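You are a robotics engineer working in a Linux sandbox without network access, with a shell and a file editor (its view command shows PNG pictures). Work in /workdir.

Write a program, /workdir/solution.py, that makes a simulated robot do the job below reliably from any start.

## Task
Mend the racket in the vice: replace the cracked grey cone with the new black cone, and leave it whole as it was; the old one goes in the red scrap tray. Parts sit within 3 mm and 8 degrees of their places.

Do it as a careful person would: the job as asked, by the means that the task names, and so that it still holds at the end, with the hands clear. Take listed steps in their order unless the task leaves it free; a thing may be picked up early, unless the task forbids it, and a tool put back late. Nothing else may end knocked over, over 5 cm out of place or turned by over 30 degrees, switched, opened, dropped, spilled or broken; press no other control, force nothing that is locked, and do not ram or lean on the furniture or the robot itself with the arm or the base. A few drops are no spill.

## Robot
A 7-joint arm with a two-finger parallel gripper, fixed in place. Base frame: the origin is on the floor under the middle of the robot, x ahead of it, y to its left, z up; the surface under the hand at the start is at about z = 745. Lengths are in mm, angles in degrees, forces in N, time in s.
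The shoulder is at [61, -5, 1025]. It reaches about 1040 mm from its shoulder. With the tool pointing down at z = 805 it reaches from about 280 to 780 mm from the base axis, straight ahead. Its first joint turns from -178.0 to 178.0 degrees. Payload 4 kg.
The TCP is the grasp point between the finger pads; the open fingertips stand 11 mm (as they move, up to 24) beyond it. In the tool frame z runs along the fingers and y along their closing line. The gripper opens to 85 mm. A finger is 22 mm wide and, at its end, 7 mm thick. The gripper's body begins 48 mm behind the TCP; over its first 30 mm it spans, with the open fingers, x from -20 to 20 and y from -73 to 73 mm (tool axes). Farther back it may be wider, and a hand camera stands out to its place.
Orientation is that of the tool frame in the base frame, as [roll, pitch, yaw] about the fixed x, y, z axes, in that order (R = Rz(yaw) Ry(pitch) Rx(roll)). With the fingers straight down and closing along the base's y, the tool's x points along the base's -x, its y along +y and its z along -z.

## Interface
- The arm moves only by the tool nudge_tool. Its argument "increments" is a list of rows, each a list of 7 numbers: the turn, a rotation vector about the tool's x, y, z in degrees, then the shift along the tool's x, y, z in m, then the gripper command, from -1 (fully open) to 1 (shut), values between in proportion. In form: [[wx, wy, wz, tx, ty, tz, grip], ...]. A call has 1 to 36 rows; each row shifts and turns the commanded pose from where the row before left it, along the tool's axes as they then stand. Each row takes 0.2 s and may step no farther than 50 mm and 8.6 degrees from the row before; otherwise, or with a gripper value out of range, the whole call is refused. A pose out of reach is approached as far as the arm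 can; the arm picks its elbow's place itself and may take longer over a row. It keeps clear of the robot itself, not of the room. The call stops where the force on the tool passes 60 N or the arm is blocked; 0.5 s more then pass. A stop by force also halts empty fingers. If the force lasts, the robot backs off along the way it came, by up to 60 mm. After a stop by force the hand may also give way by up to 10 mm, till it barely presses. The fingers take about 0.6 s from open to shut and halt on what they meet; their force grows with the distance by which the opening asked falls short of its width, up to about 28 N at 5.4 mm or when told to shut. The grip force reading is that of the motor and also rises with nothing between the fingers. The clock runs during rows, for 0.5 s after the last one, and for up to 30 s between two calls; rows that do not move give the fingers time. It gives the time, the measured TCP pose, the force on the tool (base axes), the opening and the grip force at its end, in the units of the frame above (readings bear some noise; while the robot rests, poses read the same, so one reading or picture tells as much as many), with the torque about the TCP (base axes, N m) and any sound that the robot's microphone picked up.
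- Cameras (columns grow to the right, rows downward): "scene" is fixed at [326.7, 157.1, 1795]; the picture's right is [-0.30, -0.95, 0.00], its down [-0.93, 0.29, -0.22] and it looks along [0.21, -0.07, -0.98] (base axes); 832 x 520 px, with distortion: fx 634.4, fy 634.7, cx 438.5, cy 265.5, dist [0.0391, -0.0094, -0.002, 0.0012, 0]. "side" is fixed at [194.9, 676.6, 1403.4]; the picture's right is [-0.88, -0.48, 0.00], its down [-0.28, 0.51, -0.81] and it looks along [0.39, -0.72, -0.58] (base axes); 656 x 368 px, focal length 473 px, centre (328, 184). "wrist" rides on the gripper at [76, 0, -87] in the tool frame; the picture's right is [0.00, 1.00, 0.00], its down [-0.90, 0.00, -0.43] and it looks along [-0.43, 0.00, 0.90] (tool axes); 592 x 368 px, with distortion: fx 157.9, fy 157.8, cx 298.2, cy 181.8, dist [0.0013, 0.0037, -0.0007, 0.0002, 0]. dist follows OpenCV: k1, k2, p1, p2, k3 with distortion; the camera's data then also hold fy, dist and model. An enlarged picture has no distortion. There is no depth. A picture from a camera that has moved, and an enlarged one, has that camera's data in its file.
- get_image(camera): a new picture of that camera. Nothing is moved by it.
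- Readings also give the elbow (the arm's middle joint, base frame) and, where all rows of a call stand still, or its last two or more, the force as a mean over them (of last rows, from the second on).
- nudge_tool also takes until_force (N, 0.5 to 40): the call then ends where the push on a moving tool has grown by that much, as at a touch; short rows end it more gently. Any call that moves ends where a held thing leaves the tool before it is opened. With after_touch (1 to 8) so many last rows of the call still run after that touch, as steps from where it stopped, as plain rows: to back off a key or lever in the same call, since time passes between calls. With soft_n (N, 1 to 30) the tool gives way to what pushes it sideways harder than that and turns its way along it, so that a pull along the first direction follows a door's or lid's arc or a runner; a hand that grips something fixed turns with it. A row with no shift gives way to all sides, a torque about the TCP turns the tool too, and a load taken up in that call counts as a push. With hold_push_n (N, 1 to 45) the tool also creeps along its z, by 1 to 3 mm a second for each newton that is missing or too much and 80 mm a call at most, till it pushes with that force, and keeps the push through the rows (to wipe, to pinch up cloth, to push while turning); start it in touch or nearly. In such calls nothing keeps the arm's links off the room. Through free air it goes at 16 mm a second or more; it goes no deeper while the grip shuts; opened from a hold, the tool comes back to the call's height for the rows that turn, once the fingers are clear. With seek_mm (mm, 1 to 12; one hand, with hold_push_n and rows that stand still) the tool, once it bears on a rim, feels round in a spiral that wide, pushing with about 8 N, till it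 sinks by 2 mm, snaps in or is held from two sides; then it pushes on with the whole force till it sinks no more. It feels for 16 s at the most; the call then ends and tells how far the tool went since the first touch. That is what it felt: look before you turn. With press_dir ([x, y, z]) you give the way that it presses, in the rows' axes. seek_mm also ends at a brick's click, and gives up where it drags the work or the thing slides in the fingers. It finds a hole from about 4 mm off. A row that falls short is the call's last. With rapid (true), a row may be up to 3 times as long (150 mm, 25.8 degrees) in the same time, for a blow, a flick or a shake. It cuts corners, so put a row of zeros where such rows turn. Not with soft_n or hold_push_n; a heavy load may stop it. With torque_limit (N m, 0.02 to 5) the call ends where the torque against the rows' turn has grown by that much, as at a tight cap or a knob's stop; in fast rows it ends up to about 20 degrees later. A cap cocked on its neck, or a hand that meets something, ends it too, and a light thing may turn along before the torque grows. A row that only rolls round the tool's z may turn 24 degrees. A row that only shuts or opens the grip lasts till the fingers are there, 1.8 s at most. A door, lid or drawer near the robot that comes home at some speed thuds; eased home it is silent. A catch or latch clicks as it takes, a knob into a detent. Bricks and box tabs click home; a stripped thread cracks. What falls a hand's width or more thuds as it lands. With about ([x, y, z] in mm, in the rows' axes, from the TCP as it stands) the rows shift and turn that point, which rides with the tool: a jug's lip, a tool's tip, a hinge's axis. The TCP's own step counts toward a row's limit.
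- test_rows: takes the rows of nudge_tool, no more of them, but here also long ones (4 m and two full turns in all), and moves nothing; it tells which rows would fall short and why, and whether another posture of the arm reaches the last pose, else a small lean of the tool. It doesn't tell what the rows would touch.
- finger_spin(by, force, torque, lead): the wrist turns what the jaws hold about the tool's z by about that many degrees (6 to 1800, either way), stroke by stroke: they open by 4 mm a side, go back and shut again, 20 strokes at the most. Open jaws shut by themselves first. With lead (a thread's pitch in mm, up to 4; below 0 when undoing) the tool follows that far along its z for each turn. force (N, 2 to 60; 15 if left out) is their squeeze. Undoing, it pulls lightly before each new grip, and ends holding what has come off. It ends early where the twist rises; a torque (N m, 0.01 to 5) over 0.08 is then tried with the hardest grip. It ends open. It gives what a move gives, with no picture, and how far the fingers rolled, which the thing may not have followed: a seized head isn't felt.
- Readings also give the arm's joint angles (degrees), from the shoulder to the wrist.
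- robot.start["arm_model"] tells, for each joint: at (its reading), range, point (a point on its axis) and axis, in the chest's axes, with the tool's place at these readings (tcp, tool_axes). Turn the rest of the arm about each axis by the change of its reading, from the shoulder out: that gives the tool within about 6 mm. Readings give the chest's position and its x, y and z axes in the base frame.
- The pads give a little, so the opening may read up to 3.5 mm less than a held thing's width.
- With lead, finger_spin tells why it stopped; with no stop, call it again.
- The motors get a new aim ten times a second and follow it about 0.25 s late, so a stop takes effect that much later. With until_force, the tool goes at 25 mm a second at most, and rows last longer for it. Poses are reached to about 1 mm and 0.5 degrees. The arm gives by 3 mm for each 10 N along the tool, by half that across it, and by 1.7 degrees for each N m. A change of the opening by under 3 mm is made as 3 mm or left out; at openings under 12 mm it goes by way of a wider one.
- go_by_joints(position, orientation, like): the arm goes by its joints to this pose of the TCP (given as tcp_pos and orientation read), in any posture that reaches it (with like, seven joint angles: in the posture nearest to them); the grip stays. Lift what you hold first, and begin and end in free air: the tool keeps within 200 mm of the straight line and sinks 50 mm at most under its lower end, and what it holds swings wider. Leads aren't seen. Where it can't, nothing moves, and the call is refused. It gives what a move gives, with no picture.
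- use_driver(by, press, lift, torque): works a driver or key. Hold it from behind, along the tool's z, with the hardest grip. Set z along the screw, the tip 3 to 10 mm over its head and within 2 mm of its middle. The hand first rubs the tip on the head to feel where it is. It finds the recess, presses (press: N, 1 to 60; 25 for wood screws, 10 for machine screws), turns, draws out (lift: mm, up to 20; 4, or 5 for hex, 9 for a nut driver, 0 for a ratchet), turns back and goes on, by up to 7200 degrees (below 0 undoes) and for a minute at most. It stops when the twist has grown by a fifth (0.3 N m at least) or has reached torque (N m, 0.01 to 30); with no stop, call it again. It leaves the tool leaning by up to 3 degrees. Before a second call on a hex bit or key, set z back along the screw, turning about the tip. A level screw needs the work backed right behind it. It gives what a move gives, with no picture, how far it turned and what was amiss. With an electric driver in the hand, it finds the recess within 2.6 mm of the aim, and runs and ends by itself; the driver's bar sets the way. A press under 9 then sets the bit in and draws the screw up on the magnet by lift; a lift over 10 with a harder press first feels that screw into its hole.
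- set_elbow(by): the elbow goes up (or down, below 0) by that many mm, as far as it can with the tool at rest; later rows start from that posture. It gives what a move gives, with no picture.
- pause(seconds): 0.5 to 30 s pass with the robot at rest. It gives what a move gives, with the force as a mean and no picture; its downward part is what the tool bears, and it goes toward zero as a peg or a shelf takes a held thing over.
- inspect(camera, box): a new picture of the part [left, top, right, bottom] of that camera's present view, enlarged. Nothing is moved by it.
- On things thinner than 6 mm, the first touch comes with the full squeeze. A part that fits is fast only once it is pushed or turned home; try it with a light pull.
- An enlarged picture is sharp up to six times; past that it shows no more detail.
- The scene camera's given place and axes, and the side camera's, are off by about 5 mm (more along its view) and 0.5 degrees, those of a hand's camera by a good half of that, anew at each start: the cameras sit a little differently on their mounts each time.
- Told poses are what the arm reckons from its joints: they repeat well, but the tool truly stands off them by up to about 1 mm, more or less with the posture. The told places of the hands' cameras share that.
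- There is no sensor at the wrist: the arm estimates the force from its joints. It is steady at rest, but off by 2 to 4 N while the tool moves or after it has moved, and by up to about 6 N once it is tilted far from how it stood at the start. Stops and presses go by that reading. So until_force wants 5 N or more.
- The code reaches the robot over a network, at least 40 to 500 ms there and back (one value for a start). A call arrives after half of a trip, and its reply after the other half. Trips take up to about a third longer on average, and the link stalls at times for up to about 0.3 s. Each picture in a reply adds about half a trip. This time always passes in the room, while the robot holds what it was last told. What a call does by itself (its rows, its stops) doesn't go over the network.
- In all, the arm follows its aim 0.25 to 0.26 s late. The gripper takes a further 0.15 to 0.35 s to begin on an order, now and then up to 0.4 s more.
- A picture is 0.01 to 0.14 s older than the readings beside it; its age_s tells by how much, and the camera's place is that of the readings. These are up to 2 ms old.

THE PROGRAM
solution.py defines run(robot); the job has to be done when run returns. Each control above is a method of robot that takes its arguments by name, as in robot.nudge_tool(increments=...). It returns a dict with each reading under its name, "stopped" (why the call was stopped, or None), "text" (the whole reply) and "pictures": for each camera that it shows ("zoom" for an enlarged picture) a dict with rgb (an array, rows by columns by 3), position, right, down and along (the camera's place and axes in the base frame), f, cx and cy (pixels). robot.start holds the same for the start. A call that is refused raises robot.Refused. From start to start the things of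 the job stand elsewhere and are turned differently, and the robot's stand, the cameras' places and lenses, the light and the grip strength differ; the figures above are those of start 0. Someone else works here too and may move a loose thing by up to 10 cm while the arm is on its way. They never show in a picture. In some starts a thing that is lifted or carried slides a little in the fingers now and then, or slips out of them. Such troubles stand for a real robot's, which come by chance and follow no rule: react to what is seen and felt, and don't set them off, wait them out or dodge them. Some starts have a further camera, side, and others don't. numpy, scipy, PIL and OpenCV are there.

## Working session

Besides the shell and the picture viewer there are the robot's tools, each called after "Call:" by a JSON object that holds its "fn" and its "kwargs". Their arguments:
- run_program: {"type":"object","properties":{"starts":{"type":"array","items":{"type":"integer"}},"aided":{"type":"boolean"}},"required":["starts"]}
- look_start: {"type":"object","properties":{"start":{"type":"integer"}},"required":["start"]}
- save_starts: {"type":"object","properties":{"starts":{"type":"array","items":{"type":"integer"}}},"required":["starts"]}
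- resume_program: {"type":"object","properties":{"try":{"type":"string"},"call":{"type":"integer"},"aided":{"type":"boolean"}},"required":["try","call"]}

Start 0 reads:
clock: 0.0
tcp_pos: [452.0, -85.8, 1063.2]
orientation: [180.0, 0.0, 180.0]
wrist_force: [0.0, 0.0, 0.0]
ft_torque: [0.0, 0.0, 0.0]
opening: 85.3
gripper_force: 0.0
joint angles: [7.0, 13.0, 25.1, 89.4, -5.6, 78.8, -161.4]
elbow: [157.0, 5.9, 1434.0]
chest position: [-0.2, 0.2, 1024.8]
chest axes: [[1.0, 0.0004, 0.0], [-0.0004, 1.0, 0.0], [0.0, 0.0, 1.0]]
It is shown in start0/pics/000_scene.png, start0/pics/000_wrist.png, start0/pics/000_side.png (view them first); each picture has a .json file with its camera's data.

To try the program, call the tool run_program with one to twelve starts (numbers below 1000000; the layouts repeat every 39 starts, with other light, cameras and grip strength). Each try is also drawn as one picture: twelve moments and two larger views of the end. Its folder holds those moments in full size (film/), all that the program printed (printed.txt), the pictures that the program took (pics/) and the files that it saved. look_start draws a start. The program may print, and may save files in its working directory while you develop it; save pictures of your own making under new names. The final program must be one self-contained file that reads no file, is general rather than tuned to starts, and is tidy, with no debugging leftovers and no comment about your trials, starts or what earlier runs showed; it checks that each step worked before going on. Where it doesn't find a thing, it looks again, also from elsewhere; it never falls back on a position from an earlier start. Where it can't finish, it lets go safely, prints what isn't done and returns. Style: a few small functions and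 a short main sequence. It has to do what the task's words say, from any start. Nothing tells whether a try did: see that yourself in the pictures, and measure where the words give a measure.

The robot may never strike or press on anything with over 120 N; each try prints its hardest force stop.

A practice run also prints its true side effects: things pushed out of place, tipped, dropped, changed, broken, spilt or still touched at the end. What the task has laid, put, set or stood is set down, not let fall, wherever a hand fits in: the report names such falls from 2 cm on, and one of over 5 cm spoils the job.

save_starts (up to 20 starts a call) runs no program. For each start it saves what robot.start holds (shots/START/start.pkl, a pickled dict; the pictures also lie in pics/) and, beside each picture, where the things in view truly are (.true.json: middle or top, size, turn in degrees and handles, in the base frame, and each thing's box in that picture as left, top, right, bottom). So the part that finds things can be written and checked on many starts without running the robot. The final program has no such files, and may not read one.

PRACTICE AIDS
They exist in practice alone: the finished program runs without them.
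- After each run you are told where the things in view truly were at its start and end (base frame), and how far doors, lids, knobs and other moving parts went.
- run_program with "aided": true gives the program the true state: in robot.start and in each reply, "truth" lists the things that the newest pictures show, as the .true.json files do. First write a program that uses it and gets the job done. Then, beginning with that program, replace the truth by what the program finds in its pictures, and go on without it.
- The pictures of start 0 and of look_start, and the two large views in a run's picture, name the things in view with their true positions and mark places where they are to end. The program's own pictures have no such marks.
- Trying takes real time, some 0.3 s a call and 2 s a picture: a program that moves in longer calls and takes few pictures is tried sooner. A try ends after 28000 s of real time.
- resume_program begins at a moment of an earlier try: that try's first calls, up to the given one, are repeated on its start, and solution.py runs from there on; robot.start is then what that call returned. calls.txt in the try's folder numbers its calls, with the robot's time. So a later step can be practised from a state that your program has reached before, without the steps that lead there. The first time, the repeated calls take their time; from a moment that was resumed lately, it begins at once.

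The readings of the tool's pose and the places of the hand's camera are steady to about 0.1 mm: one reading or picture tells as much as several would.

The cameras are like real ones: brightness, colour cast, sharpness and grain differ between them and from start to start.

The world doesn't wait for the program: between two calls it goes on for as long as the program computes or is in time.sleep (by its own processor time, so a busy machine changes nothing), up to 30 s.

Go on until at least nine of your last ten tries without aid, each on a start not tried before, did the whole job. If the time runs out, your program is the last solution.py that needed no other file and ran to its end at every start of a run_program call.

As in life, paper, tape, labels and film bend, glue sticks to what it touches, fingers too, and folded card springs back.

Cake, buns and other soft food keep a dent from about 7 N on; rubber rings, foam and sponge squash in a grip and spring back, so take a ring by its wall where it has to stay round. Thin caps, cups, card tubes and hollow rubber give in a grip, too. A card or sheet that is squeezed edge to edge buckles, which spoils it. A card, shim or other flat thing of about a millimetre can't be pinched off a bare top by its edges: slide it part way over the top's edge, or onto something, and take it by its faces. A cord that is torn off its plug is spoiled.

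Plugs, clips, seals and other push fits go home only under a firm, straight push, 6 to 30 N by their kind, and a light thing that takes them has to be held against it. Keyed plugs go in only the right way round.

```bash
cd /workdir; ls -laR . | head -50; cat start0/pics/*.json; nproc; free -g; python3 -c "import cv2, numpy, scipy; print(cv2.__version__, numpy.__version__, scipy.__version__)"
```

```text
.:
total 16
drwxr-xr-x  4 agent agent 4096 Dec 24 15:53 .
drwxr-xr-x 22 root  root  4096 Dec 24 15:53 ..
drwxr-xr-x  2 agent agent 4096 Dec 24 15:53 pics
drwxr-xr-x  3 agent agent 4096 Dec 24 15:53 start0

./pics:
total 8
drwxr-xr-x 2 agent agent 4096 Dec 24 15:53 .
drwxr-xr-x 4 agent agent 4096 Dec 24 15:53 ..

./start0:
total 12
drwxr-xr-x 3 agent agent 4096 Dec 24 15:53 .
drwxr-xr-x 4 agent agent 4096 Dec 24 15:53 ..
drwxr-xr-x 2 agent agent 4096 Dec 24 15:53 pics

./start0/pics:
total 1020
drwxr-xr-x 2 agent agent   4096 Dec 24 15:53 .
drwxr-xr-x 3 agent agent   4096 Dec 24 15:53 ..
-rw-r--r-- 1 agent agent    275 Jan  1  1970 000_scene.json
-rw-r--r-- 1 agent agent 456503 Jan  1  1970 000_scene.png
-rw-r--r-- 1 agent agent    197 Jan  1  1970 000_side.json
-rw-r--r-- 1 agent agent 338090 Jan  1  1970 000_side.png
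-rw-r--r-- 1 agent agent    270 Jan  1  1970 000_wrist.json
-rw-r--r-- 1 agent agent 222108 Jan  1  1970 000_wrist.png
{"position": [326.7, 157.1, 1795.0], "right": [-0.2969, -0.9549, 0.0], "down": [-0.9312, 0.2895, -0.2215], "along": [0.2115, -0.0658, -0.9752], "f": 634.4, "cx": 438.5, "cy": 265.5, "fy": 634.7, "dist": [0.0391, -0.0094, -0.002, 0.0012, 0], "model": "radial", "age_s": 0.051}{"position": [194.9, 676.6, 1403.4], "right": [-0.8797, -0.4756, 0.0], "down": [-0.2767, 0.5119, -0.8133], "along": [0.3868, -0.7154, -0.5819], "f": 472.8, "cx": 328.0, "cy": 184.0, "age_s": 0.079}{"position": [375.4, -84.9, 1149.1], "right": [0.0003, 1.0, -0.0014], "down": [0.9023, 0.0003, 0.431], "along": [0.431, -0.0014, -0.9023], "f": 157.9, "cx": 298.2, "cy": 181.8, "fy": 157.8, "dist": [0.0013, 0.0037, -0.0007, 0.0002, 0], "model": "radial", "age_s": 0.048}2
               total        used        free      shared  buff/cache   available
Mem:               3           0           3           0           0           3
Swap:              0           0           0
4.12.0 2.3.5 1.16.1
```

View /workdir/start0/pics/000_scene.png

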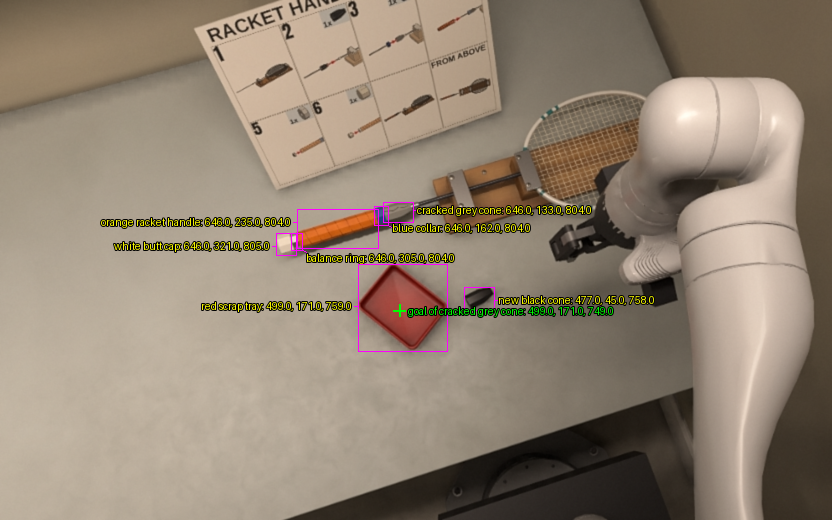

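View /workdir/start0/pics/000_wrist.png

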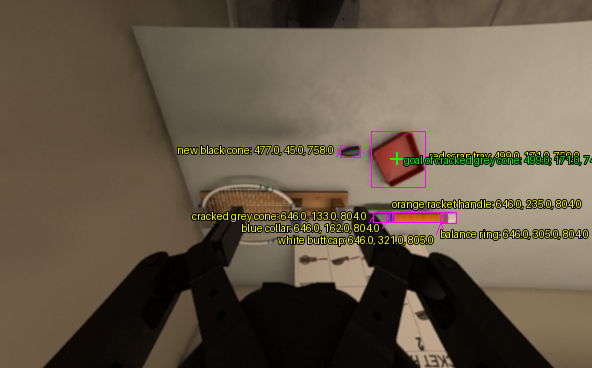

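View /workdir/start0/pics/000_side.png

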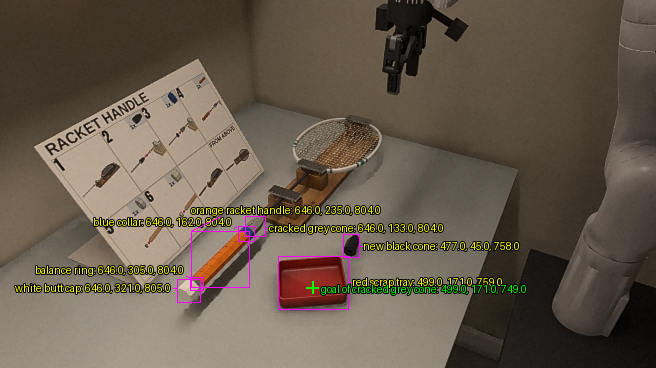

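Call:
{"fn": "save_starts", "kwargs": {"starts": [0,1,2,3,4,5,6,7,8,9,10,11,12,13,14,15,16,17,18,19]}}

```text
shots/0: start.pkl, pics/000_scene.true.json, pics/000_wrist.true.json, pics/000_side.true.json
shots/1: start.pkl, pics/000_scene.true.json, pics/000_wrist.true.json, pics/000_side.true.json
shots/2: start.pkl, pics/000_scene.true.json, pics/000_wrist.true.json, pics/000_side.true.json
shots/3: start.pkl, pics/000_scene.true.json, pics/000_wrist.true.json, pics/000_side.true.json
shots/4: start.pkl, pics/000_scene.true.json, pics/000_wrist.true.json, pics/000_side.true.json
shots/5: start.pkl, pics/000_scene.true.json, pics/000_wrist.true.json, pics/000_side.true.json
shots/6: start.pkl, pics/000_scene.true.json, pics/000_wrist.true.json, pics/000_side.true.json
shots/7: start.pkl, pics/000_scene.true.json, pics/000_wrist.true.json, pics/000_side.true.json
shots/8: start.pkl, pics/000_scene.true.json, pics/000_wrist.true.json, pics/000_side.true.json
shots/9: start.pkl, pics/000_scene.true.json, pics/000_wrist.true.json, pics/000_side.true.json
shots/10: start.pkl, pics/000_scene.true.json, pics/000_wrist.true.json, pics/000_side.true.json
shots/11: start.pkl, pics/000_scene.true.json, pics/000_wrist.true.json, pics/000_side.true.json
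shots/12: start.pkl, pics/000_scene.true.json, pics/000_wrist.true.json, pics/000_side.true.json
shots/13: start.pkl, pics/000_scene.true.json, pics/000_wrist.true.json, pics/000_side.true.json
shots/14: start.pkl, pics/000_scene.true.json, pics/000_wrist.true.json, pics/000_side.true.json
shots/15: start.pkl, pics/000_scene.true.json, pics/000_wrist.true.json, pics/000_side.true.json
shots/16: start.pkl, pics/000_scene.true.json, pics/000_wrist.true.json, pics/000_side.true.json
shots/17: start.pkl, pics/000_scene.true.json, pics/000_wrist.true.json, pics/000_side.true.json
shots/18: start.pkl, pics/000_scene.true.json, pics/000_wrist.true.json, pics/000_side.true.json
shots/19: start.pkl, pics/000_scene.true.json, pics/000_wrist.true.json, pics/000_side.true.json
```

Call:
{"fn": "look_start", "kwargs": {"start": 1}}

```text
clock: 0.0
tcp_pos: [241.4, 288.4, 1107.7]
orientation: [179.9, 0.0, -179.9]
wrist_force: [0.0, 0.0, 0.0]
ft_torque: [0.0, 0.0, 0.0]
opening: 85.2
gripper_force: 0.1
joint angles: [57.6, 3.7, 0.0, 91.3, 0.0, 84.9, 122.5]
elbow: [78.9, 19.9, 1444.9]
chest position: [-0.0, -0.1, 1024.8]
chest axes: [[1.0, 0.0004, 0.0], [-0.0004, 1.0, 0.0], [0.0, 0.0, 1.0]]
pictures: runs/002_start1/pics/000_scene.png, runs/002_start1/pics/000_wrist.png, runs/002_start1/pics/000_side.png
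```

```bash
cd /workdir; ls shots/0 shots/0/pics; cat shots/0/pics/000_scene.true.json; echo; python3 -c "
import pickle
s=pickle.load(open('shots/0/start.pkl','rb'))
for k,v in s.items():
    if k=='pictures':
        for c,p in v.items(): print(c,{a:(b if a!='rgb' else b.shape) for a,b in p.items()})
    else: print(k,v)
"
```

```text
shots/0:
pics
start.pkl

shots/0/pics:
000_scene.json
000_scene.png
000_scene.true.json
000_side.json
000_side.png
000_side.true.json
000_wrist.json
000_wrist.png
000_wrist.true.json
{"time_s": 0.0, "things": [{"name": "new black cone", "centre": [477.0, 45.0, 758.0], "size": [25.0, 25.0, 45.0], "yaw": 100.0, "tilt": 90, "foot_top_z": [745.0, 770.0], "box": [464, 287, 494, 310]}, {"name": "blue collar", "centre": [646.0, 162.0, 804.0], "size": [27.0, 27.0, 14.0], "yaw": -90.0, "tilt": 90, "foot_top_z": [791.0, 818.0], "box": [374, 206, 388, 225]}, {"name": "orange racket handle", "centre": [646.0, 235.0, 804.0], "size": [25.0, 25.0, 130.0], "yaw": 90.0, "tilt": 90, "foot_top_z": [792.0, 817.0], "box": [297, 209, 378, 248]}, {"name": "balance ring", "centre": [646.0, 305.0, 804.0], "size": [24.0, 24.0, 10.0], "yaw": -90.0, "tilt": 90, "foot_top_z": [792.0, 816.0], "box": [291, 233, 302, 250]}, {"name": "white butt cap", "centre": [646.0, 321.0, 805.0], "size": [30.0, 30.0, 22.0], "yaw": -90.0, "tilt": 90, "foot_top_z": [790.0, 820.0], "box": [276, 233, 296, 255]}, {"name": "cracked grey cone", "centre": [646.0, 133.0, 804.0], "size": [25.0, 25.0, 45.0], "yaw": -90.0, "tilt": 90, "foot_top_z": [792.0, 817.0], "box": [383, 202, 413, 222]}, {"name": "red scrap tray", "top": [499.0, 171.0, 749.0], "size": [114.0, 89.0], "yaw": 34.0}, {"name": "red scrap tray", "centre": [499.0, 171.0, 759.0], "size": [120.0, 95.0, 28.0], "yaw": 34.0, "tilt":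 0, "foot_top_z": [745.0, 773.0], "box": [358, 264, 447, 351]}]}
stopped None
text clock: 0.0
tcp_pos: [452.0, -85.8, 1063.2]
orientation: [180.0, 0.0, 180.0]
wrist_force: [0.0, 0.0, 0.0]
ft_torque: [0.0, 0.0, 0.0]
opening: 85.3
gripper_force: 0.0
joint angles: [7.0, 13.0, 25.1, 89.4, -5.6, 78.8, -161.4]
elbow: [157.0, 5.9, 1434.0]
chest position: [-0.2, 0.2, 1024.8]
chest axes: [[1.0, 0.0004, 0.0], [-0.0004, 1.0, 0.0], [0.0, 0.0, 1.0]]
clock 0.0
tcp_pos [452.0, -85.8, 1063.2]
orientation [180.0, 0.0, 180.0]
wrist_force [0.0, 0.0, 0.0]
ft_torque [0.0, 0.0, 0.0]
opening 85.3
gripper_force 0.0
joint angles [7.0, 13.0, 25.1, 89.4, -5.6, 78.8, -161.4]
elbow [157.0, 5.9, 1434.0]
chest position [-0.2, 0.2, 1024.8]
chest axes [[1.0, 0.0004, 0.0], [-0.0004, 1.0, 0.0], [0.0, 0.0, 1.0]]
scene {'position': array([ 326.7,  157.1, 1795. ]), 'right': array([-0.2969, -0.9549,  0.    ]), 'down': array([-0.9312,  0.2895, -0.2215]), 'along': array([ 0.2115, -0.0658, -0.9752]), 'f': 634.4, 'cx': 438.5, 'cy': 265.5, 'fy': 634.7, 'dist': array([ 0.0391, -0.0094, -0.002 ,  0.0012,  0.    ]), 'model': 'radial', 'age_s': 0.051, 'rgb': (520, 832, 3)}
wrist {'position': array([ 375.4,  -84.9, 1149.1]), 'right': array([ 3.0e-04,  1.0e+00, -1.4e-03]), 'down': array([9.023e-01, 3.000e-04, 4.310e-01]), 'along': array([ 0.431 , -0.0014, -0.9023]), 'f': 157.9, 'cx': 298.2, 'cy': 181.8, 'fy': 157.8, 'dist': array([ 0.0013,  0.0037, -0.0007,  0.0002,  0.    ]), 'model': 'radial', 'age_s': 0.048, 'rgb': (368, 592, 3)}
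side {'position': array([ 194.9,  676.6, 1403.4]), 'right': array([-0.8797, -0.4756,  0.    ]), 'down': array([-0.2767,  0.5119, -0.8133]), 'along': array([ 0.3868, -0.7154, -0.5819]), 'f': 472.8, 'cx': 328.0, 'cy': 184.0, 'age_s': 0.079, 'rgb': (368, 656, 3)}
arm_model {'at': [7.03, 13.02, 25.06, 89.38, -5.57, 78.84, -161.44], 'range': [[-175.0, 175.0], [-126.0, 126.0], [-175.0, 175.0], [2.0, 145.0], [-175.0, 175.0], [-117.0, 117.0], [-175.0, 175.0]], 'point': [[60.0, 0.0, -128.4], [60.7, -5.3, 0.0], [108.5, -5.9, 205.0], [157.4, 6.0, 409.3], [353.2, -53.0, 368.4], [451.8, -85.9, 347.9], [451.8, -85.8, 180.4]], 'axis': [[0.0, 0.0, 1.0], [-0.1223, 0.9925, 0.0], [-0.2236, -0.0276, -0.9743], [0.2988, 0.9495, -0.0954], [-0.9301, 0.3122, 0.1935], [0.3181, 0.9481, -0.0003], [0.0001, 0.0003, 1.0]], 'slides': [False, False, False, False, False, False, False], 'tcp': [451.8, -85.8, 38.4], 'tool_axes': [[-1.0, -0.0003, 0.0001], [-0.0003, 1.0, -0.0003], [-0.0001, -0.0003, -1.0]]}
```

Call:
{"fn": "save_starts", "kwargs": {"starts": [20,21,22,23,24,25,26,27,28,29,30,31,32,33,34,35,36,37,38]}}

```text
shots/20: start.pkl, pics/000_scene.true.json, pics/000_wrist.true.json, pics/000_side.true.json
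shots/21: start.pkl, pics/000_scene.true.json, pics/000_wrist.true.json, pics/000_side.true.json
shots/22: start.pkl, pics/000_scene.true.json, pics/000_wrist.true.json, pics/000_side.true.json
shots/23: start.pkl, pics/000_scene.true.json, pics/000_wrist.true.json, pics/000_side.true.json
shots/24: start.pkl, pics/000_scene.true.json, pics/000_wrist.true.json, pics/000_side.true.json
shots/25: start.pkl, pics/000_scene.true.json, pics/000_wrist.true.json, pics/000_side.true.json
shots/26: start.pkl, pics/000_scene.true.json, pics/000_wrist.true.json, pics/000_side.true.json
shots/27: start.pkl, pics/000_scene.true.json, pics/000_wrist.true.json, pics/000_side.true.json
shots/28: start.pkl, pics/000_scene.true.json, pics/000_wrist.true.json, pics/000_side.true.json
shots/29: start.pkl, pics/000_scene.true.json, pics/000_wrist.true.json, pics/000_side.true.json
shots/30: start.pkl, pics/000_scene.true.json, pics/000_wrist.true.json, pics/000_side.true.json
shots/31: start.pkl, pics/000_scene.true.json, pics/000_wrist.true.json, pics/000_side.true.json
shots/32: start.pkl, pics/000_scene.true.json, pics/000_wrist.true.json, pics/000_side.true.json
shots/33: start.pkl, pics/000_scene.true.json, pics/000_wrist.true.json, pics/000_side.true.json
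shots/34: start.pkl, pics/000_scene.true.json, pics/000_wrist.true.json, pics/000_side.true.json
shots/35: start.pkl, pics/000_scene.true.json, pics/000_wrist.true.json, pics/000_side.true.json
shots/36: start.pkl, pics/000_scene.true.json, pics/000_wrist.true.json, pics/000_side.true.json
shots/37: start.pkl, pics/000_scene.true.json, pics/000_wrist.true.json, pics/000_side.true.json
shots/38: start.pkl, pics/000_scene.true.json, pics/000_wrist.true.json, pics/000_side.true.json
```

View /workdir/runs/002_start1/pics/000_scene.png

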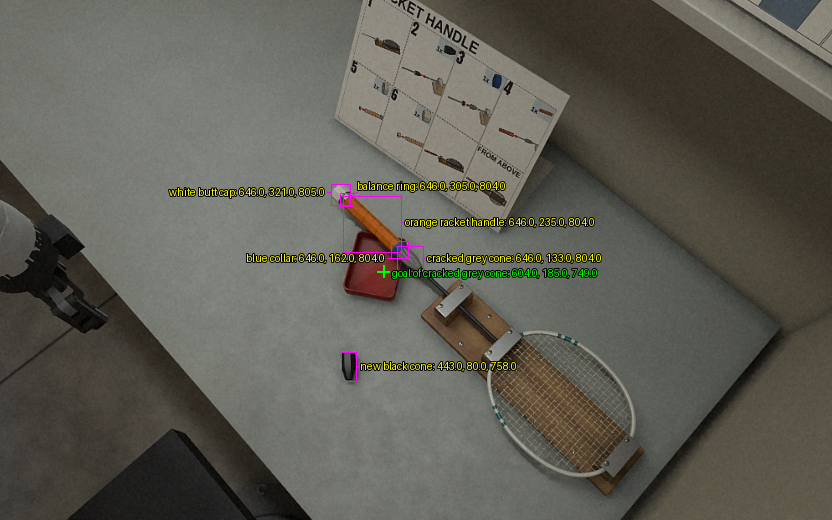

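```bash
cd /workdir; cat > tab.py <<'E'
import json,pickle,glob
for i in range(39):
    s=pickle.load(open(f'shots/{i}/start.pkl','rb'))
    d={}
    for f in glob.glob(f'shots/{i}/pics/*.true.json'):
        for t in json.load(open(f))['things']:
            if 'centre' in t: d[t['name']]=t
    print(i,'tcp',s['tcp_pos'],s['orientation'],list(s['pictures']), s['chest position'], s['pictures']['scene']['position'])
    print('    ',' | '.join(f"{n.split()[-2][:4]}{n.split()[-1][:4]} {[int(x) for x in t['centre']]} y{t['yaw']:.0f} t{t['tilt']}" for n,t in sorted(d.items())))
E
python3 tab.py
```

```text
0 tcp [452.0, -85.8, 1063.2] [180.0, 0.0, 180.0] ['scene', 'wrist', 'side'] [-0.2, 0.2, 1024.8] [ 326.7  157.1 1795. ]
     balaring [646, 305, 804] y-90 t90 | bluecoll [646, 162, 804] y-90 t90 | greycone [646, 133, 804] y-90 t90 | blaccone [477, 45, 758] y100 t90 | rackhand [646, 235, 804] y90 t90 | scratray [499, 171, 759] y34 t0 | buttcap [646, 321, 805] y-90 t90
1 tcp [241.4, 288.4, 1107.7] [179.9, 0.0, -179.9] ['scene', 'wrist', 'side'] [-0.0, -0.1, 1024.8] [ 359.5 -203.9 1852.5]
     balaring [646, 305, 804] y-90 t90 | bluecoll [646, 162, 804] y-90 t90 | greycone [646, 133, 804] y-90 t90 | blaccone [443, 80, 758] y50 t90 | rackhand [646, 235, 804] y90 t90 | buttcap [646, 321, 805] y-90 t90
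2 tcp [515.1, -53.0, 1060.2] [-180.0, 0.0, -179.9] ['scene', 'wrist', 'side'] [0.2, 0.2, 1025.0] [ 262.4  122.8 1781.2]
     balaring [646, 305, 804] y-90 t90 | bluecoll [646, 162, 804] y-90 t90 | greycone [646, 133, 804] y-90 t90 | handleaf [847, 112, 878] y-91 t0 | blaccone [529, 15, 758] y100 t90 | rackhand [646, 235, 804] y90 t90 | scratray [518, 142, 759] y153 t0 | buttcap [646, 321, 805] y-90 t90
3 tcp [510.2, -186.7, 1043.9] [-180.0, 0.0, -180.0] ['scene', 'wrist', 'side'] [-0.1, -0.3, 1024.9] [ 235.9  109.9 1780.8]
     balaring [646, 254, 804] y-90 t90 | bluecoll [646, 112, 804] y-90 t90 | greycone [646, 83, 804] y-90 t90 | blaccone [426, 44, 758] y107 t90 | rackhand [646, 184, 804] y90 t90 | buttcap [646, 271, 805] y-90 t90
4 tcp [438.6, -70.2, 1057.1] [-179.9, -0.1, 180.0] ['scene', 'wrist', 'side'] [0.1, -0.0, 1025.0] [ 540.3  152.9 1898.3]
     balaring [596, 355, 804] y-90 t90 | bluecoll [596, 212, 804] y-90 t90 | greycone [596, 183, 804] y-90 t90 | blaccone [358, 44, 758] y76 t90 | rackhand [596, 285, 804] y90 t90 | buttcap [596, 371, 805] y-90 t90
5 tcp [459.8, -15.9, 1067.3] [-180.0, 0.1, -180.0] ['scene', 'wrist', 'side'] [-0.0, -0.0, 1024.6] [ 136.7  137.5 2121. ]
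     balaring [596, 205, 804] y-90 t90 | bluecoll [596, 62, 804] y-90 t90 | greycone [596, 33, 804] y-90 t90 | blaccone [505, -151, 758] y72 t90 | rackhand [596, 135, 804] y90 t90 | scratray [592, 263, 759] y-156 t0 | buttcap [596, 221, 805] y-90 t90
6 tcp [437.4, 142.6, 1044.9] [180.0, 0.0, -180.0] ['scene', 'wrist', 'side'] [0.0, 0.2, 1024.6] [ 235.5 -308.5 1824.5]
     balaring [596, 205, 804] y-90 t90 | bluecoll [596, 62, 804] y-90 t90 | greycone [596, 33, 804] y-90 t90 | blaccone [447, -128, 758] y113 t90 | rackhand [596, 135, 804] y90 t90 | scratray [628, 268, 759] y-7 t0 | buttcap [596, 221, 805] y-90 t90
7 tcp [495.9, -61.7, 1014.2] [-179.9, 0.0, -179.9] ['scene', 'wrist', 'side'] [-0.0, 0.1, 1024.7] [ 347.9  176.4 1800.5]
     balaring [646, 305, 804] y-90 t90 | bluecoll [646, 162, 804] y-90 t90 | greycone [646, 133, 804] y-90 t90 | blaccone [553, 25, 758] y65 t90 | rackhand [646, 235, 804] y90 t90 | scratray [549, 151, 759] y68 t0 | buttcap [646, 321, 805] y-90 t90
8 tcp [271.2, 356.1, 1034.8] [-180.0, 0.0, 180.0] ['scene', 'wrist', 'side'] [0.1, -0.1, 1024.9] [ 386.3  -75.  1880.2]
     balaring [696, 205, 804] y-90 t90 | bluecoll [696, 62, 804] y-90 t90 | greycone [696, 33, 804] y-90 t90 | blaccone [569, -35, 758] y54 t90 | rackhand [696, 135, 804] y90 t90 | scratray [600, 240, 759] y66 t0 | buttcap [696, 221, 805] y-90 t90
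9 tcp [450.6, 206.8, 1033.4] [180.0, 0.0, -180.0] ['scene', 'wrist', 'side'] [0.1, -0.0, 1024.8] [ 307.8 -265.2 1726.5]
     balaring [646, 255, 804] y-90 t90 | bluecoll [646, 112, 804] y-90 t90 | greycone [646, 83, 804] y-90 t90 | blaccone [589, 57, 758] y101 t90 | rackhand [646, 185, 804] y90 t90 | scratray [621, 202, 759] y-154 t0 | buttcap [646, 271, 805] y-90 t90
10 tcp [498.5, -217.0, 1031.1] [-180.0, 0.1, -179.9] ['scene', 'wrist', 'side'] [-0.2, 0.1, 1024.8] [ 131.4  169.  1761.1]
     balaring [596, 305, 804] y-90 t90 | bluecoll [596, 162, 804] y-90 t90 | greycone [596, 133, 804] y-90 t90 | blaccone [363, 47, 758] y116 t90 | rackhand [596, 235, 804] y90 t90 | buttcap [596, 321, 805] y-90 t90
11 tcp [459.9, -16.2, 1077.9] [180.0, 0.1, 180.0] ['scene', 'wrist', 'side'] [0.1, -0.0, 1024.9] [ 294.2 -303.7 1814.6]
     balaring [696, 155, 804] y-90 t90 | bluecoll [696, 12, 804] y-90 t90 | greycone [696, -17, 804] y-90 t90 | blaccone [546, -43, 758] y57 t90 | rackhand [696, 85, 804] y90 t90 | scratray [678, 133, 759] y68 t0 | buttcap [696, 171, 805] y-90 t90
12 tcp [423.4, -108.4, 1113.1] [-180.0, -0.1, -180.0] ['scene', 'wrist', 'side'] [0.1, 0.0, 1024.8] [ 287.1  298.1 1845.2]
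     balaring [596, 204, 804] y-90 t90 | bluecoll [596, 62, 804] y-90 t90 | greycone [596, 33, 804] y-90 t90 | blaccone [391, -107, 758] y95 t90 | rackhand [596, 134, 804] y90 t90 | scratray [412, 31, 759] y-3 t0 | buttcap [596, 221, 805] y-90 t90
13 tcp [449.1, 96.5, 1056.9] [180.0, 0.0, -179.9] ['scene', 'wrist', 'side'] [-0.0, 0.0, 1024.9] [ 239.8 -224.  1832.3]
     balaring [596, 205, 804] y-90 t90 | bluecoll [596, 62, 804] y-90 t90 | greycone [596, 33, 804] y-90 t90 | blaccone [371, -70, 758] y95 t90 | rackhand [596, 135, 804] y90 t90 | scratray [624, 176, 759] y-156 t0 | buttcap [596, 221, 805] y-90 t90
14 tcp [439.1, -319.5, 1067.0] [180.0, 0.0, -180.0] ['scene', 'wrist', 'side'] [0.1, -0.1, 1024.7] [ 263.7  233.1 1791.4]
     balaring [596, 205, 804] y-90 t90 | bluecoll [596, 62, 804] y-90 t90 | greycone [596, 33, 804] y-90 t90 | blaccone [497, -108, 758] y102 t90 | rackhand [596, 135, 804] y90 t90 | buttcap [596, 221, 805] y-90 t90
15 tcp [537.0, -84.1, 1035.4] [-180.0, 0.0, -179.9] ['scene', 'wrist', 'side'] [0.1, -0.1, 1024.8] [ 712.1  -83.  1884.2]
     balaring [696, 155, 804] y-90 t90 | bluecoll [696, 12, 804] y-90 t90 | greycone [696, -17, 804] y-90 t90 | blaccone [616, -196, 758] y93 t90 | rackhand [696, 85, 804] y90 t90 | scratray [535, 10, 759] y-169 t0 | buttcap [696, 171, 805] y-90 t90
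16 tcp [459.7, -24.1, 1054.6] [180.0, 0.1, 180.0] ['scene', 'wrist', 'side'] [-0.0, -0.1, 1024.7] [ 771.  -100.2 2182.4]
     balaring [646, 205, 804] y-90 t90 | bluecoll [646, 62, 804] y-90 t90 | greycone [646, 33, 804] y-90 t90 | handleaf [805, 149, 878] y-86 t0 | blaccone [460, -85, 758] y58 t90 | rackhand [646, 135, 804] y90 t90 | scratray [523, 161, 759] y-76 t0 | buttcap [646, 221, 805] y-90 t90
17 tcp [463.1, -136.8, 1051.2] [180.0, 0.1, 180.0] ['scene', 'wrist', 'side'] [0.0, -0.2, 1024.7] [ 144.2  213.5 2164.1]
     balaring [646, 255, 804] y-90 t90 | bluecoll [646, 112, 804] y-90 t90 | greycone [646, 83, 804] y-90 t90 | blaccone [469, -84, 758] y99 t90 | rackhand [646, 185, 804] y90 t90 | buttcap [646, 271, 805] y-90 t90
18 tcp [342.0, 333.3, 1031.2] [179.9, 0.0, 180.0] ['scene', 'wrist', 'side'] [0.2, 0.1, 1024.6] [ 337.4 -165.4 1832.5]
     balaring [646, 254, 804] y-90 t90 | bluecoll [646, 112, 804] y-90 t90 | greycone [646, 83, 804] y-90 t90 | blaccone [476, 20, 758] y82 t90 | rackhand [646, 184, 804] y90 t90 | scratray [568, 268, 759] y-126 t0 | buttcap [646, 271, 805] y-90 t90
19 tcp [399.8, -227.5, 1105.6] [-180.0, 0.0, 180.0] ['scene', 'wrist', 'side'] [0.0, 0.1, 1024.8] [ 379.3  236.1 1816.8]
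     balaring [696, 305, 804] y-90 t90 | bluecoll [696, 162, 804] y-90 t90 | greycone [696, 133, 804] y-90 t90 | blaccone [444, 46, 758] y60 t90 | rackhand [696, 235, 804] y90 t90 | buttcap [696, 321, 805] y-90 t90
20 tcp [463.3, -284.1, 1029.5] [-180.0, 0.0, -179.9] ['scene', 'wrist', 'side'] [-0.1, -0.0, 1024.9] [ 163.6  145.2 1853.5]
     balaring [596, 205, 804] y-90 t90 | bluecoll [596, 62, 804] y-90 t90 | greycone [596, 33, 804] y-90 t90 | blaccone [400, -108, 758] y87 t90 | rackhand [596, 135, 804] y90 t90 | buttcap [596, 221, 805] y-90 t90
21 tcp [457.0, -65.6, 1027.2] [180.0, 0.0, -180.0] ['scene', 'wrist', 'side'] [-0.1, 0.1, 1024.9] [ 387.5   20.  1835.9]
     balaring [696, 255, 804] y-90 t90 | bluecoll [696, 112, 804] y-90 t90 | greycone [696, 83, 804] y-90 t90 | blaccone [522, 13, 758] y119 t90 | rackhand [696, 185, 804] y90 t90 | scratray [539, 151, 759] y-56 t0 | buttcap [696, 271, 805] y-90 t90
22 tcp [478.6, -74.0, 1054.8] [-180.0, 0.1, -179.9] ['scene', 'wrist', 'side'] [-0.0, -0.0, 1024.8] [ 233.5  195.8 1854.4]
     balaring [596, 255, 804] y-90 t90 | bluecoll [596, 112, 804] y-90 t90 | greycone [596, 83, 804] y-90 t90 | blaccone [452, -51, 758] y79 t90 | rackhand [596, 185, 804] y90 t90 | scratray [472, 91, 759] y-151 t0 | buttcap [596, 271, 805] y-90 t90
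23 tcp [438.3, -237.2, 1057.3] [-179.9, 0.1, 180.0] ['scene', 'wrist', 'side'] [0.2, 0.1, 1024.9] [ 620.2   20.9 1873. ]
     balaring [596, 154, 804] y-90 t90 | bluecoll [596, 12, 804] y-90 t90 | greycone [596, -17, 804] y-90 t90 | blaccone [420, -48, 758] y100 t90 | rackhand [596, 84, 804] y90 t90 | buttcap [596, 171, 805] y-90 t90
24 tcp [278.4, 365.8, 1025.2] [180.0, -0.2, 179.8] ['scene', 'wrist', 'side'] [-0.1, -0.1, 1024.8] [ 365.9   -6.6 1825. ]
     balaring [646, 305, 804] y-90 t90 | bluecoll [646, 162, 804] y-90 t90 | greycone [646, 133, 804] y-90 t90 | blaccone [494, 110, 758] y122 t90 | rackhand [646, 235, 804] y90 t90 | buttcap [646, 321, 805] y-90 t90
25 tcp [429.8, 164.6, 1085.9] [-180.0, 0.1, -179.9] ['scene', 'wrist', 'side'] [0.2, 0.0, 1024.8] [ 309.4 -358.6 1851.4]
     balaring [646, 155, 804] y-90 t90 | bluecoll [646, 12, 804] y-90 t90 | greycone [646, -17, 804] y-90 t90 | blaccone [418, -38, 758] y61 t90 | rackhand [646, 85, 804] y90 t90 | scratray [664, 220, 759] y11 t0 | buttcap [646, 171, 805] y-90 t90
26 tcp [460.0, -10.2, 1042.4] [180.0, 0.0, 179.9] ['scene', 'wrist', 'side'] [-0.1, 0.2, 1024.8] [ 241.6   58.4 1823.6]
     balaring [596, 304, 804] y-90 t90 | bluecoll [596, 162, 804] y-90 t90 | greycone [596, 133, 804] y-90 t90 | handleaf [763, 218, 878] y-82 t0 | blaccone [421, -37, 758] y59 t90 | rackhand [596, 234, 804] y90 t90 | scratray [495, 227, 759] y-27 t0 | buttcap [596, 321, 805] y-90 t90
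27 tcp [456.0, 62.7, 1094.0] [180.0, 0.1, -179.9] ['scene', 'wrist', 'side'] [-0.1, 0.1, 1024.8] [ 337.5  309.2 1836.1]
     balaring [596, 305, 804] y-90 t90 | bluecoll [596, 162, 804] y-90 t90 | greycone [596, 133, 804] y-90 t90 | blaccone [375, -22, 758] y59 t90 | rackhand [596, 235, 804] y90 t90 | buttcap [596, 321, 805] y-90 t90
28 tcp [458.0, -43.4, 1072.8] [-180.0, 0.1, -180.0] ['scene', 'wrist', 'side'] [-0.1, 0.1, 1024.7] [ 730.8  -67.6 1786.8]
     balaring [596, 155, 804] y-90 t90 | bluecoll [596, 12, 804] y-90 t90 | greycone [596, -17, 804] y-90 t90 | handleaf [794, -41, 878] y-94 t0 | blaccone [398, -100, 758] y78 t90 | rackhand [596, 85, 804] y90 t90 | scratray [487, 44, 759] y-162 t0 | buttcap [596, 171, 805] y-90 t90
29 tcp [457.1, -57.2, 1110.1] [-179.9, 0.2, -179.7] ['scene', 'wrist', 'side'] [-0.1, 0.1, 1024.9] [ 513.7 -291.7 1874.2]
     balaring [596, 155, 804] y-90 t90 | bluecoll [596, 12, 804] y-90 t90 | greycone [596, -17, 804] y-90 t90 | blaccone [383, -84, 758] y77 t90 | rackhand [596, 85, 804] y90 t90 | scratray [674, 30, 759] y62 t0 | buttcap [596, 171, 805] y-90 t90
30 tcp [337.5, 253.6, 1076.7] [-180.0, 0.0, -179.9] ['scene', 'wrist', 'side'] [0.3, 0.0, 1024.7] [ 345.3  229.4 1882.2]
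     balaring [646, 355, 804] y-90 t90 | bluecoll [646, 212, 804] y-90 t90 | greycone [646, 183, 804] y-90 t90 | blaccone [526, 104, 758] y65 t90 | rackhand [646, 285, 804] y90 t90 | buttcap [646, 371, 805] y-90 t90
31 tcp [419.4, 188.6, 1085.6] [-180.0, 0.0, -180.0] ['scene', 'wrist', 'side'] [0.0, -0.0, 1024.7] [ 340.6 -288.7 1851. ]
     balaring [696, 5, 804] y-90 t90 | bluecoll [696, -138, 804] y-90 t90 | greycone [696, -167, 804] y-90 t90 | blaccone [546, -237, 758] y52 t90 | rackhand [696, -65, 804] y90 t90 | buttcap [696, 21, 805] y-90 t90
32 tcp [450.9, -89.4, 1109.5] [-180.0, 0.0, -179.9] ['scene', 'wrist', 'side'] [0.0, 0.0, 1024.7] [ 328.7  109.9 1783.1]
     balaring [596, 205, 804] y-90 t90 | bluecoll [596, 62, 804] y-90 t90 | greycone [596, 33, 804] y-90 t90 | blaccone [424, -27, 758] y95 t90 | rackhand [596, 135, 804] y90 t90 | scratray [628, 65, 759] y111 t0 | buttcap [596, 221, 805] y-90 t90
33 tcp [450.3, 92.9, 1032.0] [-179.9, 0.1, -179.9] ['scene', 'wrist', 'side'] [-0.0, 0.2, 1025.0] [ 369.6  -40.3 1860.9]
     balaring [696, 155, 804] y-90 t90 | bluecoll [696, 12, 804] y-90 t90 | greycone [696, -17, 804] y-90 t90 | blaccone [622, -57, 758] y103 t90 | rackhand [696, 85, 804] y90 t90 | scratray [719, 210, 759] y-175 t0 | buttcap [696, 171, 805] y-90 t90
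34 tcp [458.2, 41.3, 1087.3] [179.9, 0.1, 179.9] ['scene', 'wrist', 'side'] [0.0, 0.0, 1024.8] [ 646.3  -99.5 2165.6]
     balaring [596, 205, 804] y-90 t90 | bluecoll [596, 62, 804] y-90 t90 | greycone [596, 33, 804] y-90 t90 | handleaf [802, 38, 878] y-94 t0 | blaccone [487, -110, 758] y102 t90 | rackhand [596, 135, 804] y90 t90 | scratray [442, 49, 759] y-143 t0 | buttcap [596, 221, 805] y-90 t90
35 tcp [449.0, -102.5, 1084.6] [-180.0, 0.1, 180.0] ['scene', 'wrist', 'side'] [-0.1, 0.0, 1024.9] [ 287.5  -40.2 1888.6]
     balaring [596, 305, 804] y-90 t90 | bluecoll [596, 162, 804] y-90 t90 | greycone [596, 133, 804] y-90 t90 | blaccone [407, 80, 758] y73 t90 | rackhand [596, 235, 804] y90 t90 | buttcap [596, 321, 805] y-90 t90
36 tcp [515.6, 170.1, 1089.8] [179.9, -0.1, -180.0] ['scene', 'wrist', 'side'] [-0.3, 0.1, 1024.7] [ 205.  -233.7 1873.2]
     balaring [596, 154, 804] y-90 t90 | bluecoll [596, 12, 804] y-90 t90 | greycone [596, -17, 804] y-90 t90 | handleaf [835, 176, 878] y-93 t0 | blaccone [558, -44, 758] y84 t90 | rackhand [596, 84, 804] y90 t90 | scratray [431, -29, 759] y38 t0 | buttcap [596, 171, 805] y-90 t90
37 tcp [383.6, 254.3, 1120.3] [180.0, 0.2, -179.9] ['scene', 'wrist', 'side'] [0.2, 0.0, 1024.9] [ 416.2  122.4 1862.7]
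     balaring [696, 255, 804] y-90 t90 | bluecoll [696, 112, 804] y-90 t90 | greycone [696, 83, 804] y-90 t90 | blaccone [545, -95, 758] y62 t90 | rackhand [696, 185, 804] y90 t90 | buttcap [696, 271, 805] y-90 t90
38 tcp [416.7, -67.1, 1084.3] [-179.9, 0.0, -179.9] ['scene', 'wrist', 'side'] [-0.1, -0.0, 1024.7] [ 224.8  279.9 2139.3]
     balaring [646, 255, 804] y-90 t90 | bluecoll [646, 112, 804] y-90 t90 | greycone [646, 83, 804] y-90 t90 | blaccone [463, 54, 758] y95 t90 | rackhand [646, 185, 804] y90 t90 | buttcap [646, 271, 805] y-90 t90
```

```bash
cd /workdir; cat > mont.py <<'E'
import sys,cv2,numpy as np
def mont(files,cols,out,w=None):
    ims=[cv2.imread(f) if isinstance(f,str) else f for f in files]
    if w: ims=[cv2.resize(i,(w,int(i.shape[0]*w/i.shape[1])),interpolation=cv2.INTER_AREA if w<i.shape[1] else cv2.INTER_CUBIC) for i in ims]
    H=max(i.shape[0] for i in ims);W=max(i.shape[1] for i in ims)
    rows=(len(ims)+cols-1)//cols
    M=np.zeros((rows*H,cols*W,3),np.uint8)
    for k,i in enumerate(ims):
        M[k//cols*H:k//cols*H+i.shape[0],k%cols*W:k%cols*W+i.shape[1]]=i
    cv2.imwrite(out,M)
if __name__=='__main__':
    mont(sys.argv[4:],int(sys.argv[2]),sys.argv[1],int(sys.argv[3]) or None)
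E
mkdir -p v; python3 mont.py v/m1.png 4 480 $(for i in $(seq 0 19); do echo shots/$i/pics/000_scene.png; done); python3 mont.py v/m2.png 4 480 $(for i in $(seq 20 38); do echo shots/$i/pics/000_scene.png; done); grep -h -A0 -o '{"name": "hand[^}]*}' shots/2/pics/*.true.json
```

```text
{"name": "handle leaflet", "centre": [847.0, 112.0, 878.0], "size": [420.0, 193.0, 265.0], "yaw": -91.0, "tilt": 0, "foot_top_z": [745.0, 1010.0], "box": [247, -8, 559, 168]}
--
{"name": "handle leaflet", "centre": [847.0, 112.0, 878.0], "size": [420.0, 193.0, 265.0], "yaw": -91.0, "tilt": 0, "foot_top_z": [745.0, 1010.0], "box": [128, 70, 291, 268]}
--
{"name": "handle leaflet", "centre": [847.0, 112.0, 878.0], "size": [420.0, 193.0, 265.0], "yaw": -91.0, "tilt": 0, "foot_top_z": [745.0, 1010.0], "box": [279, 217, 450, 362]}
```

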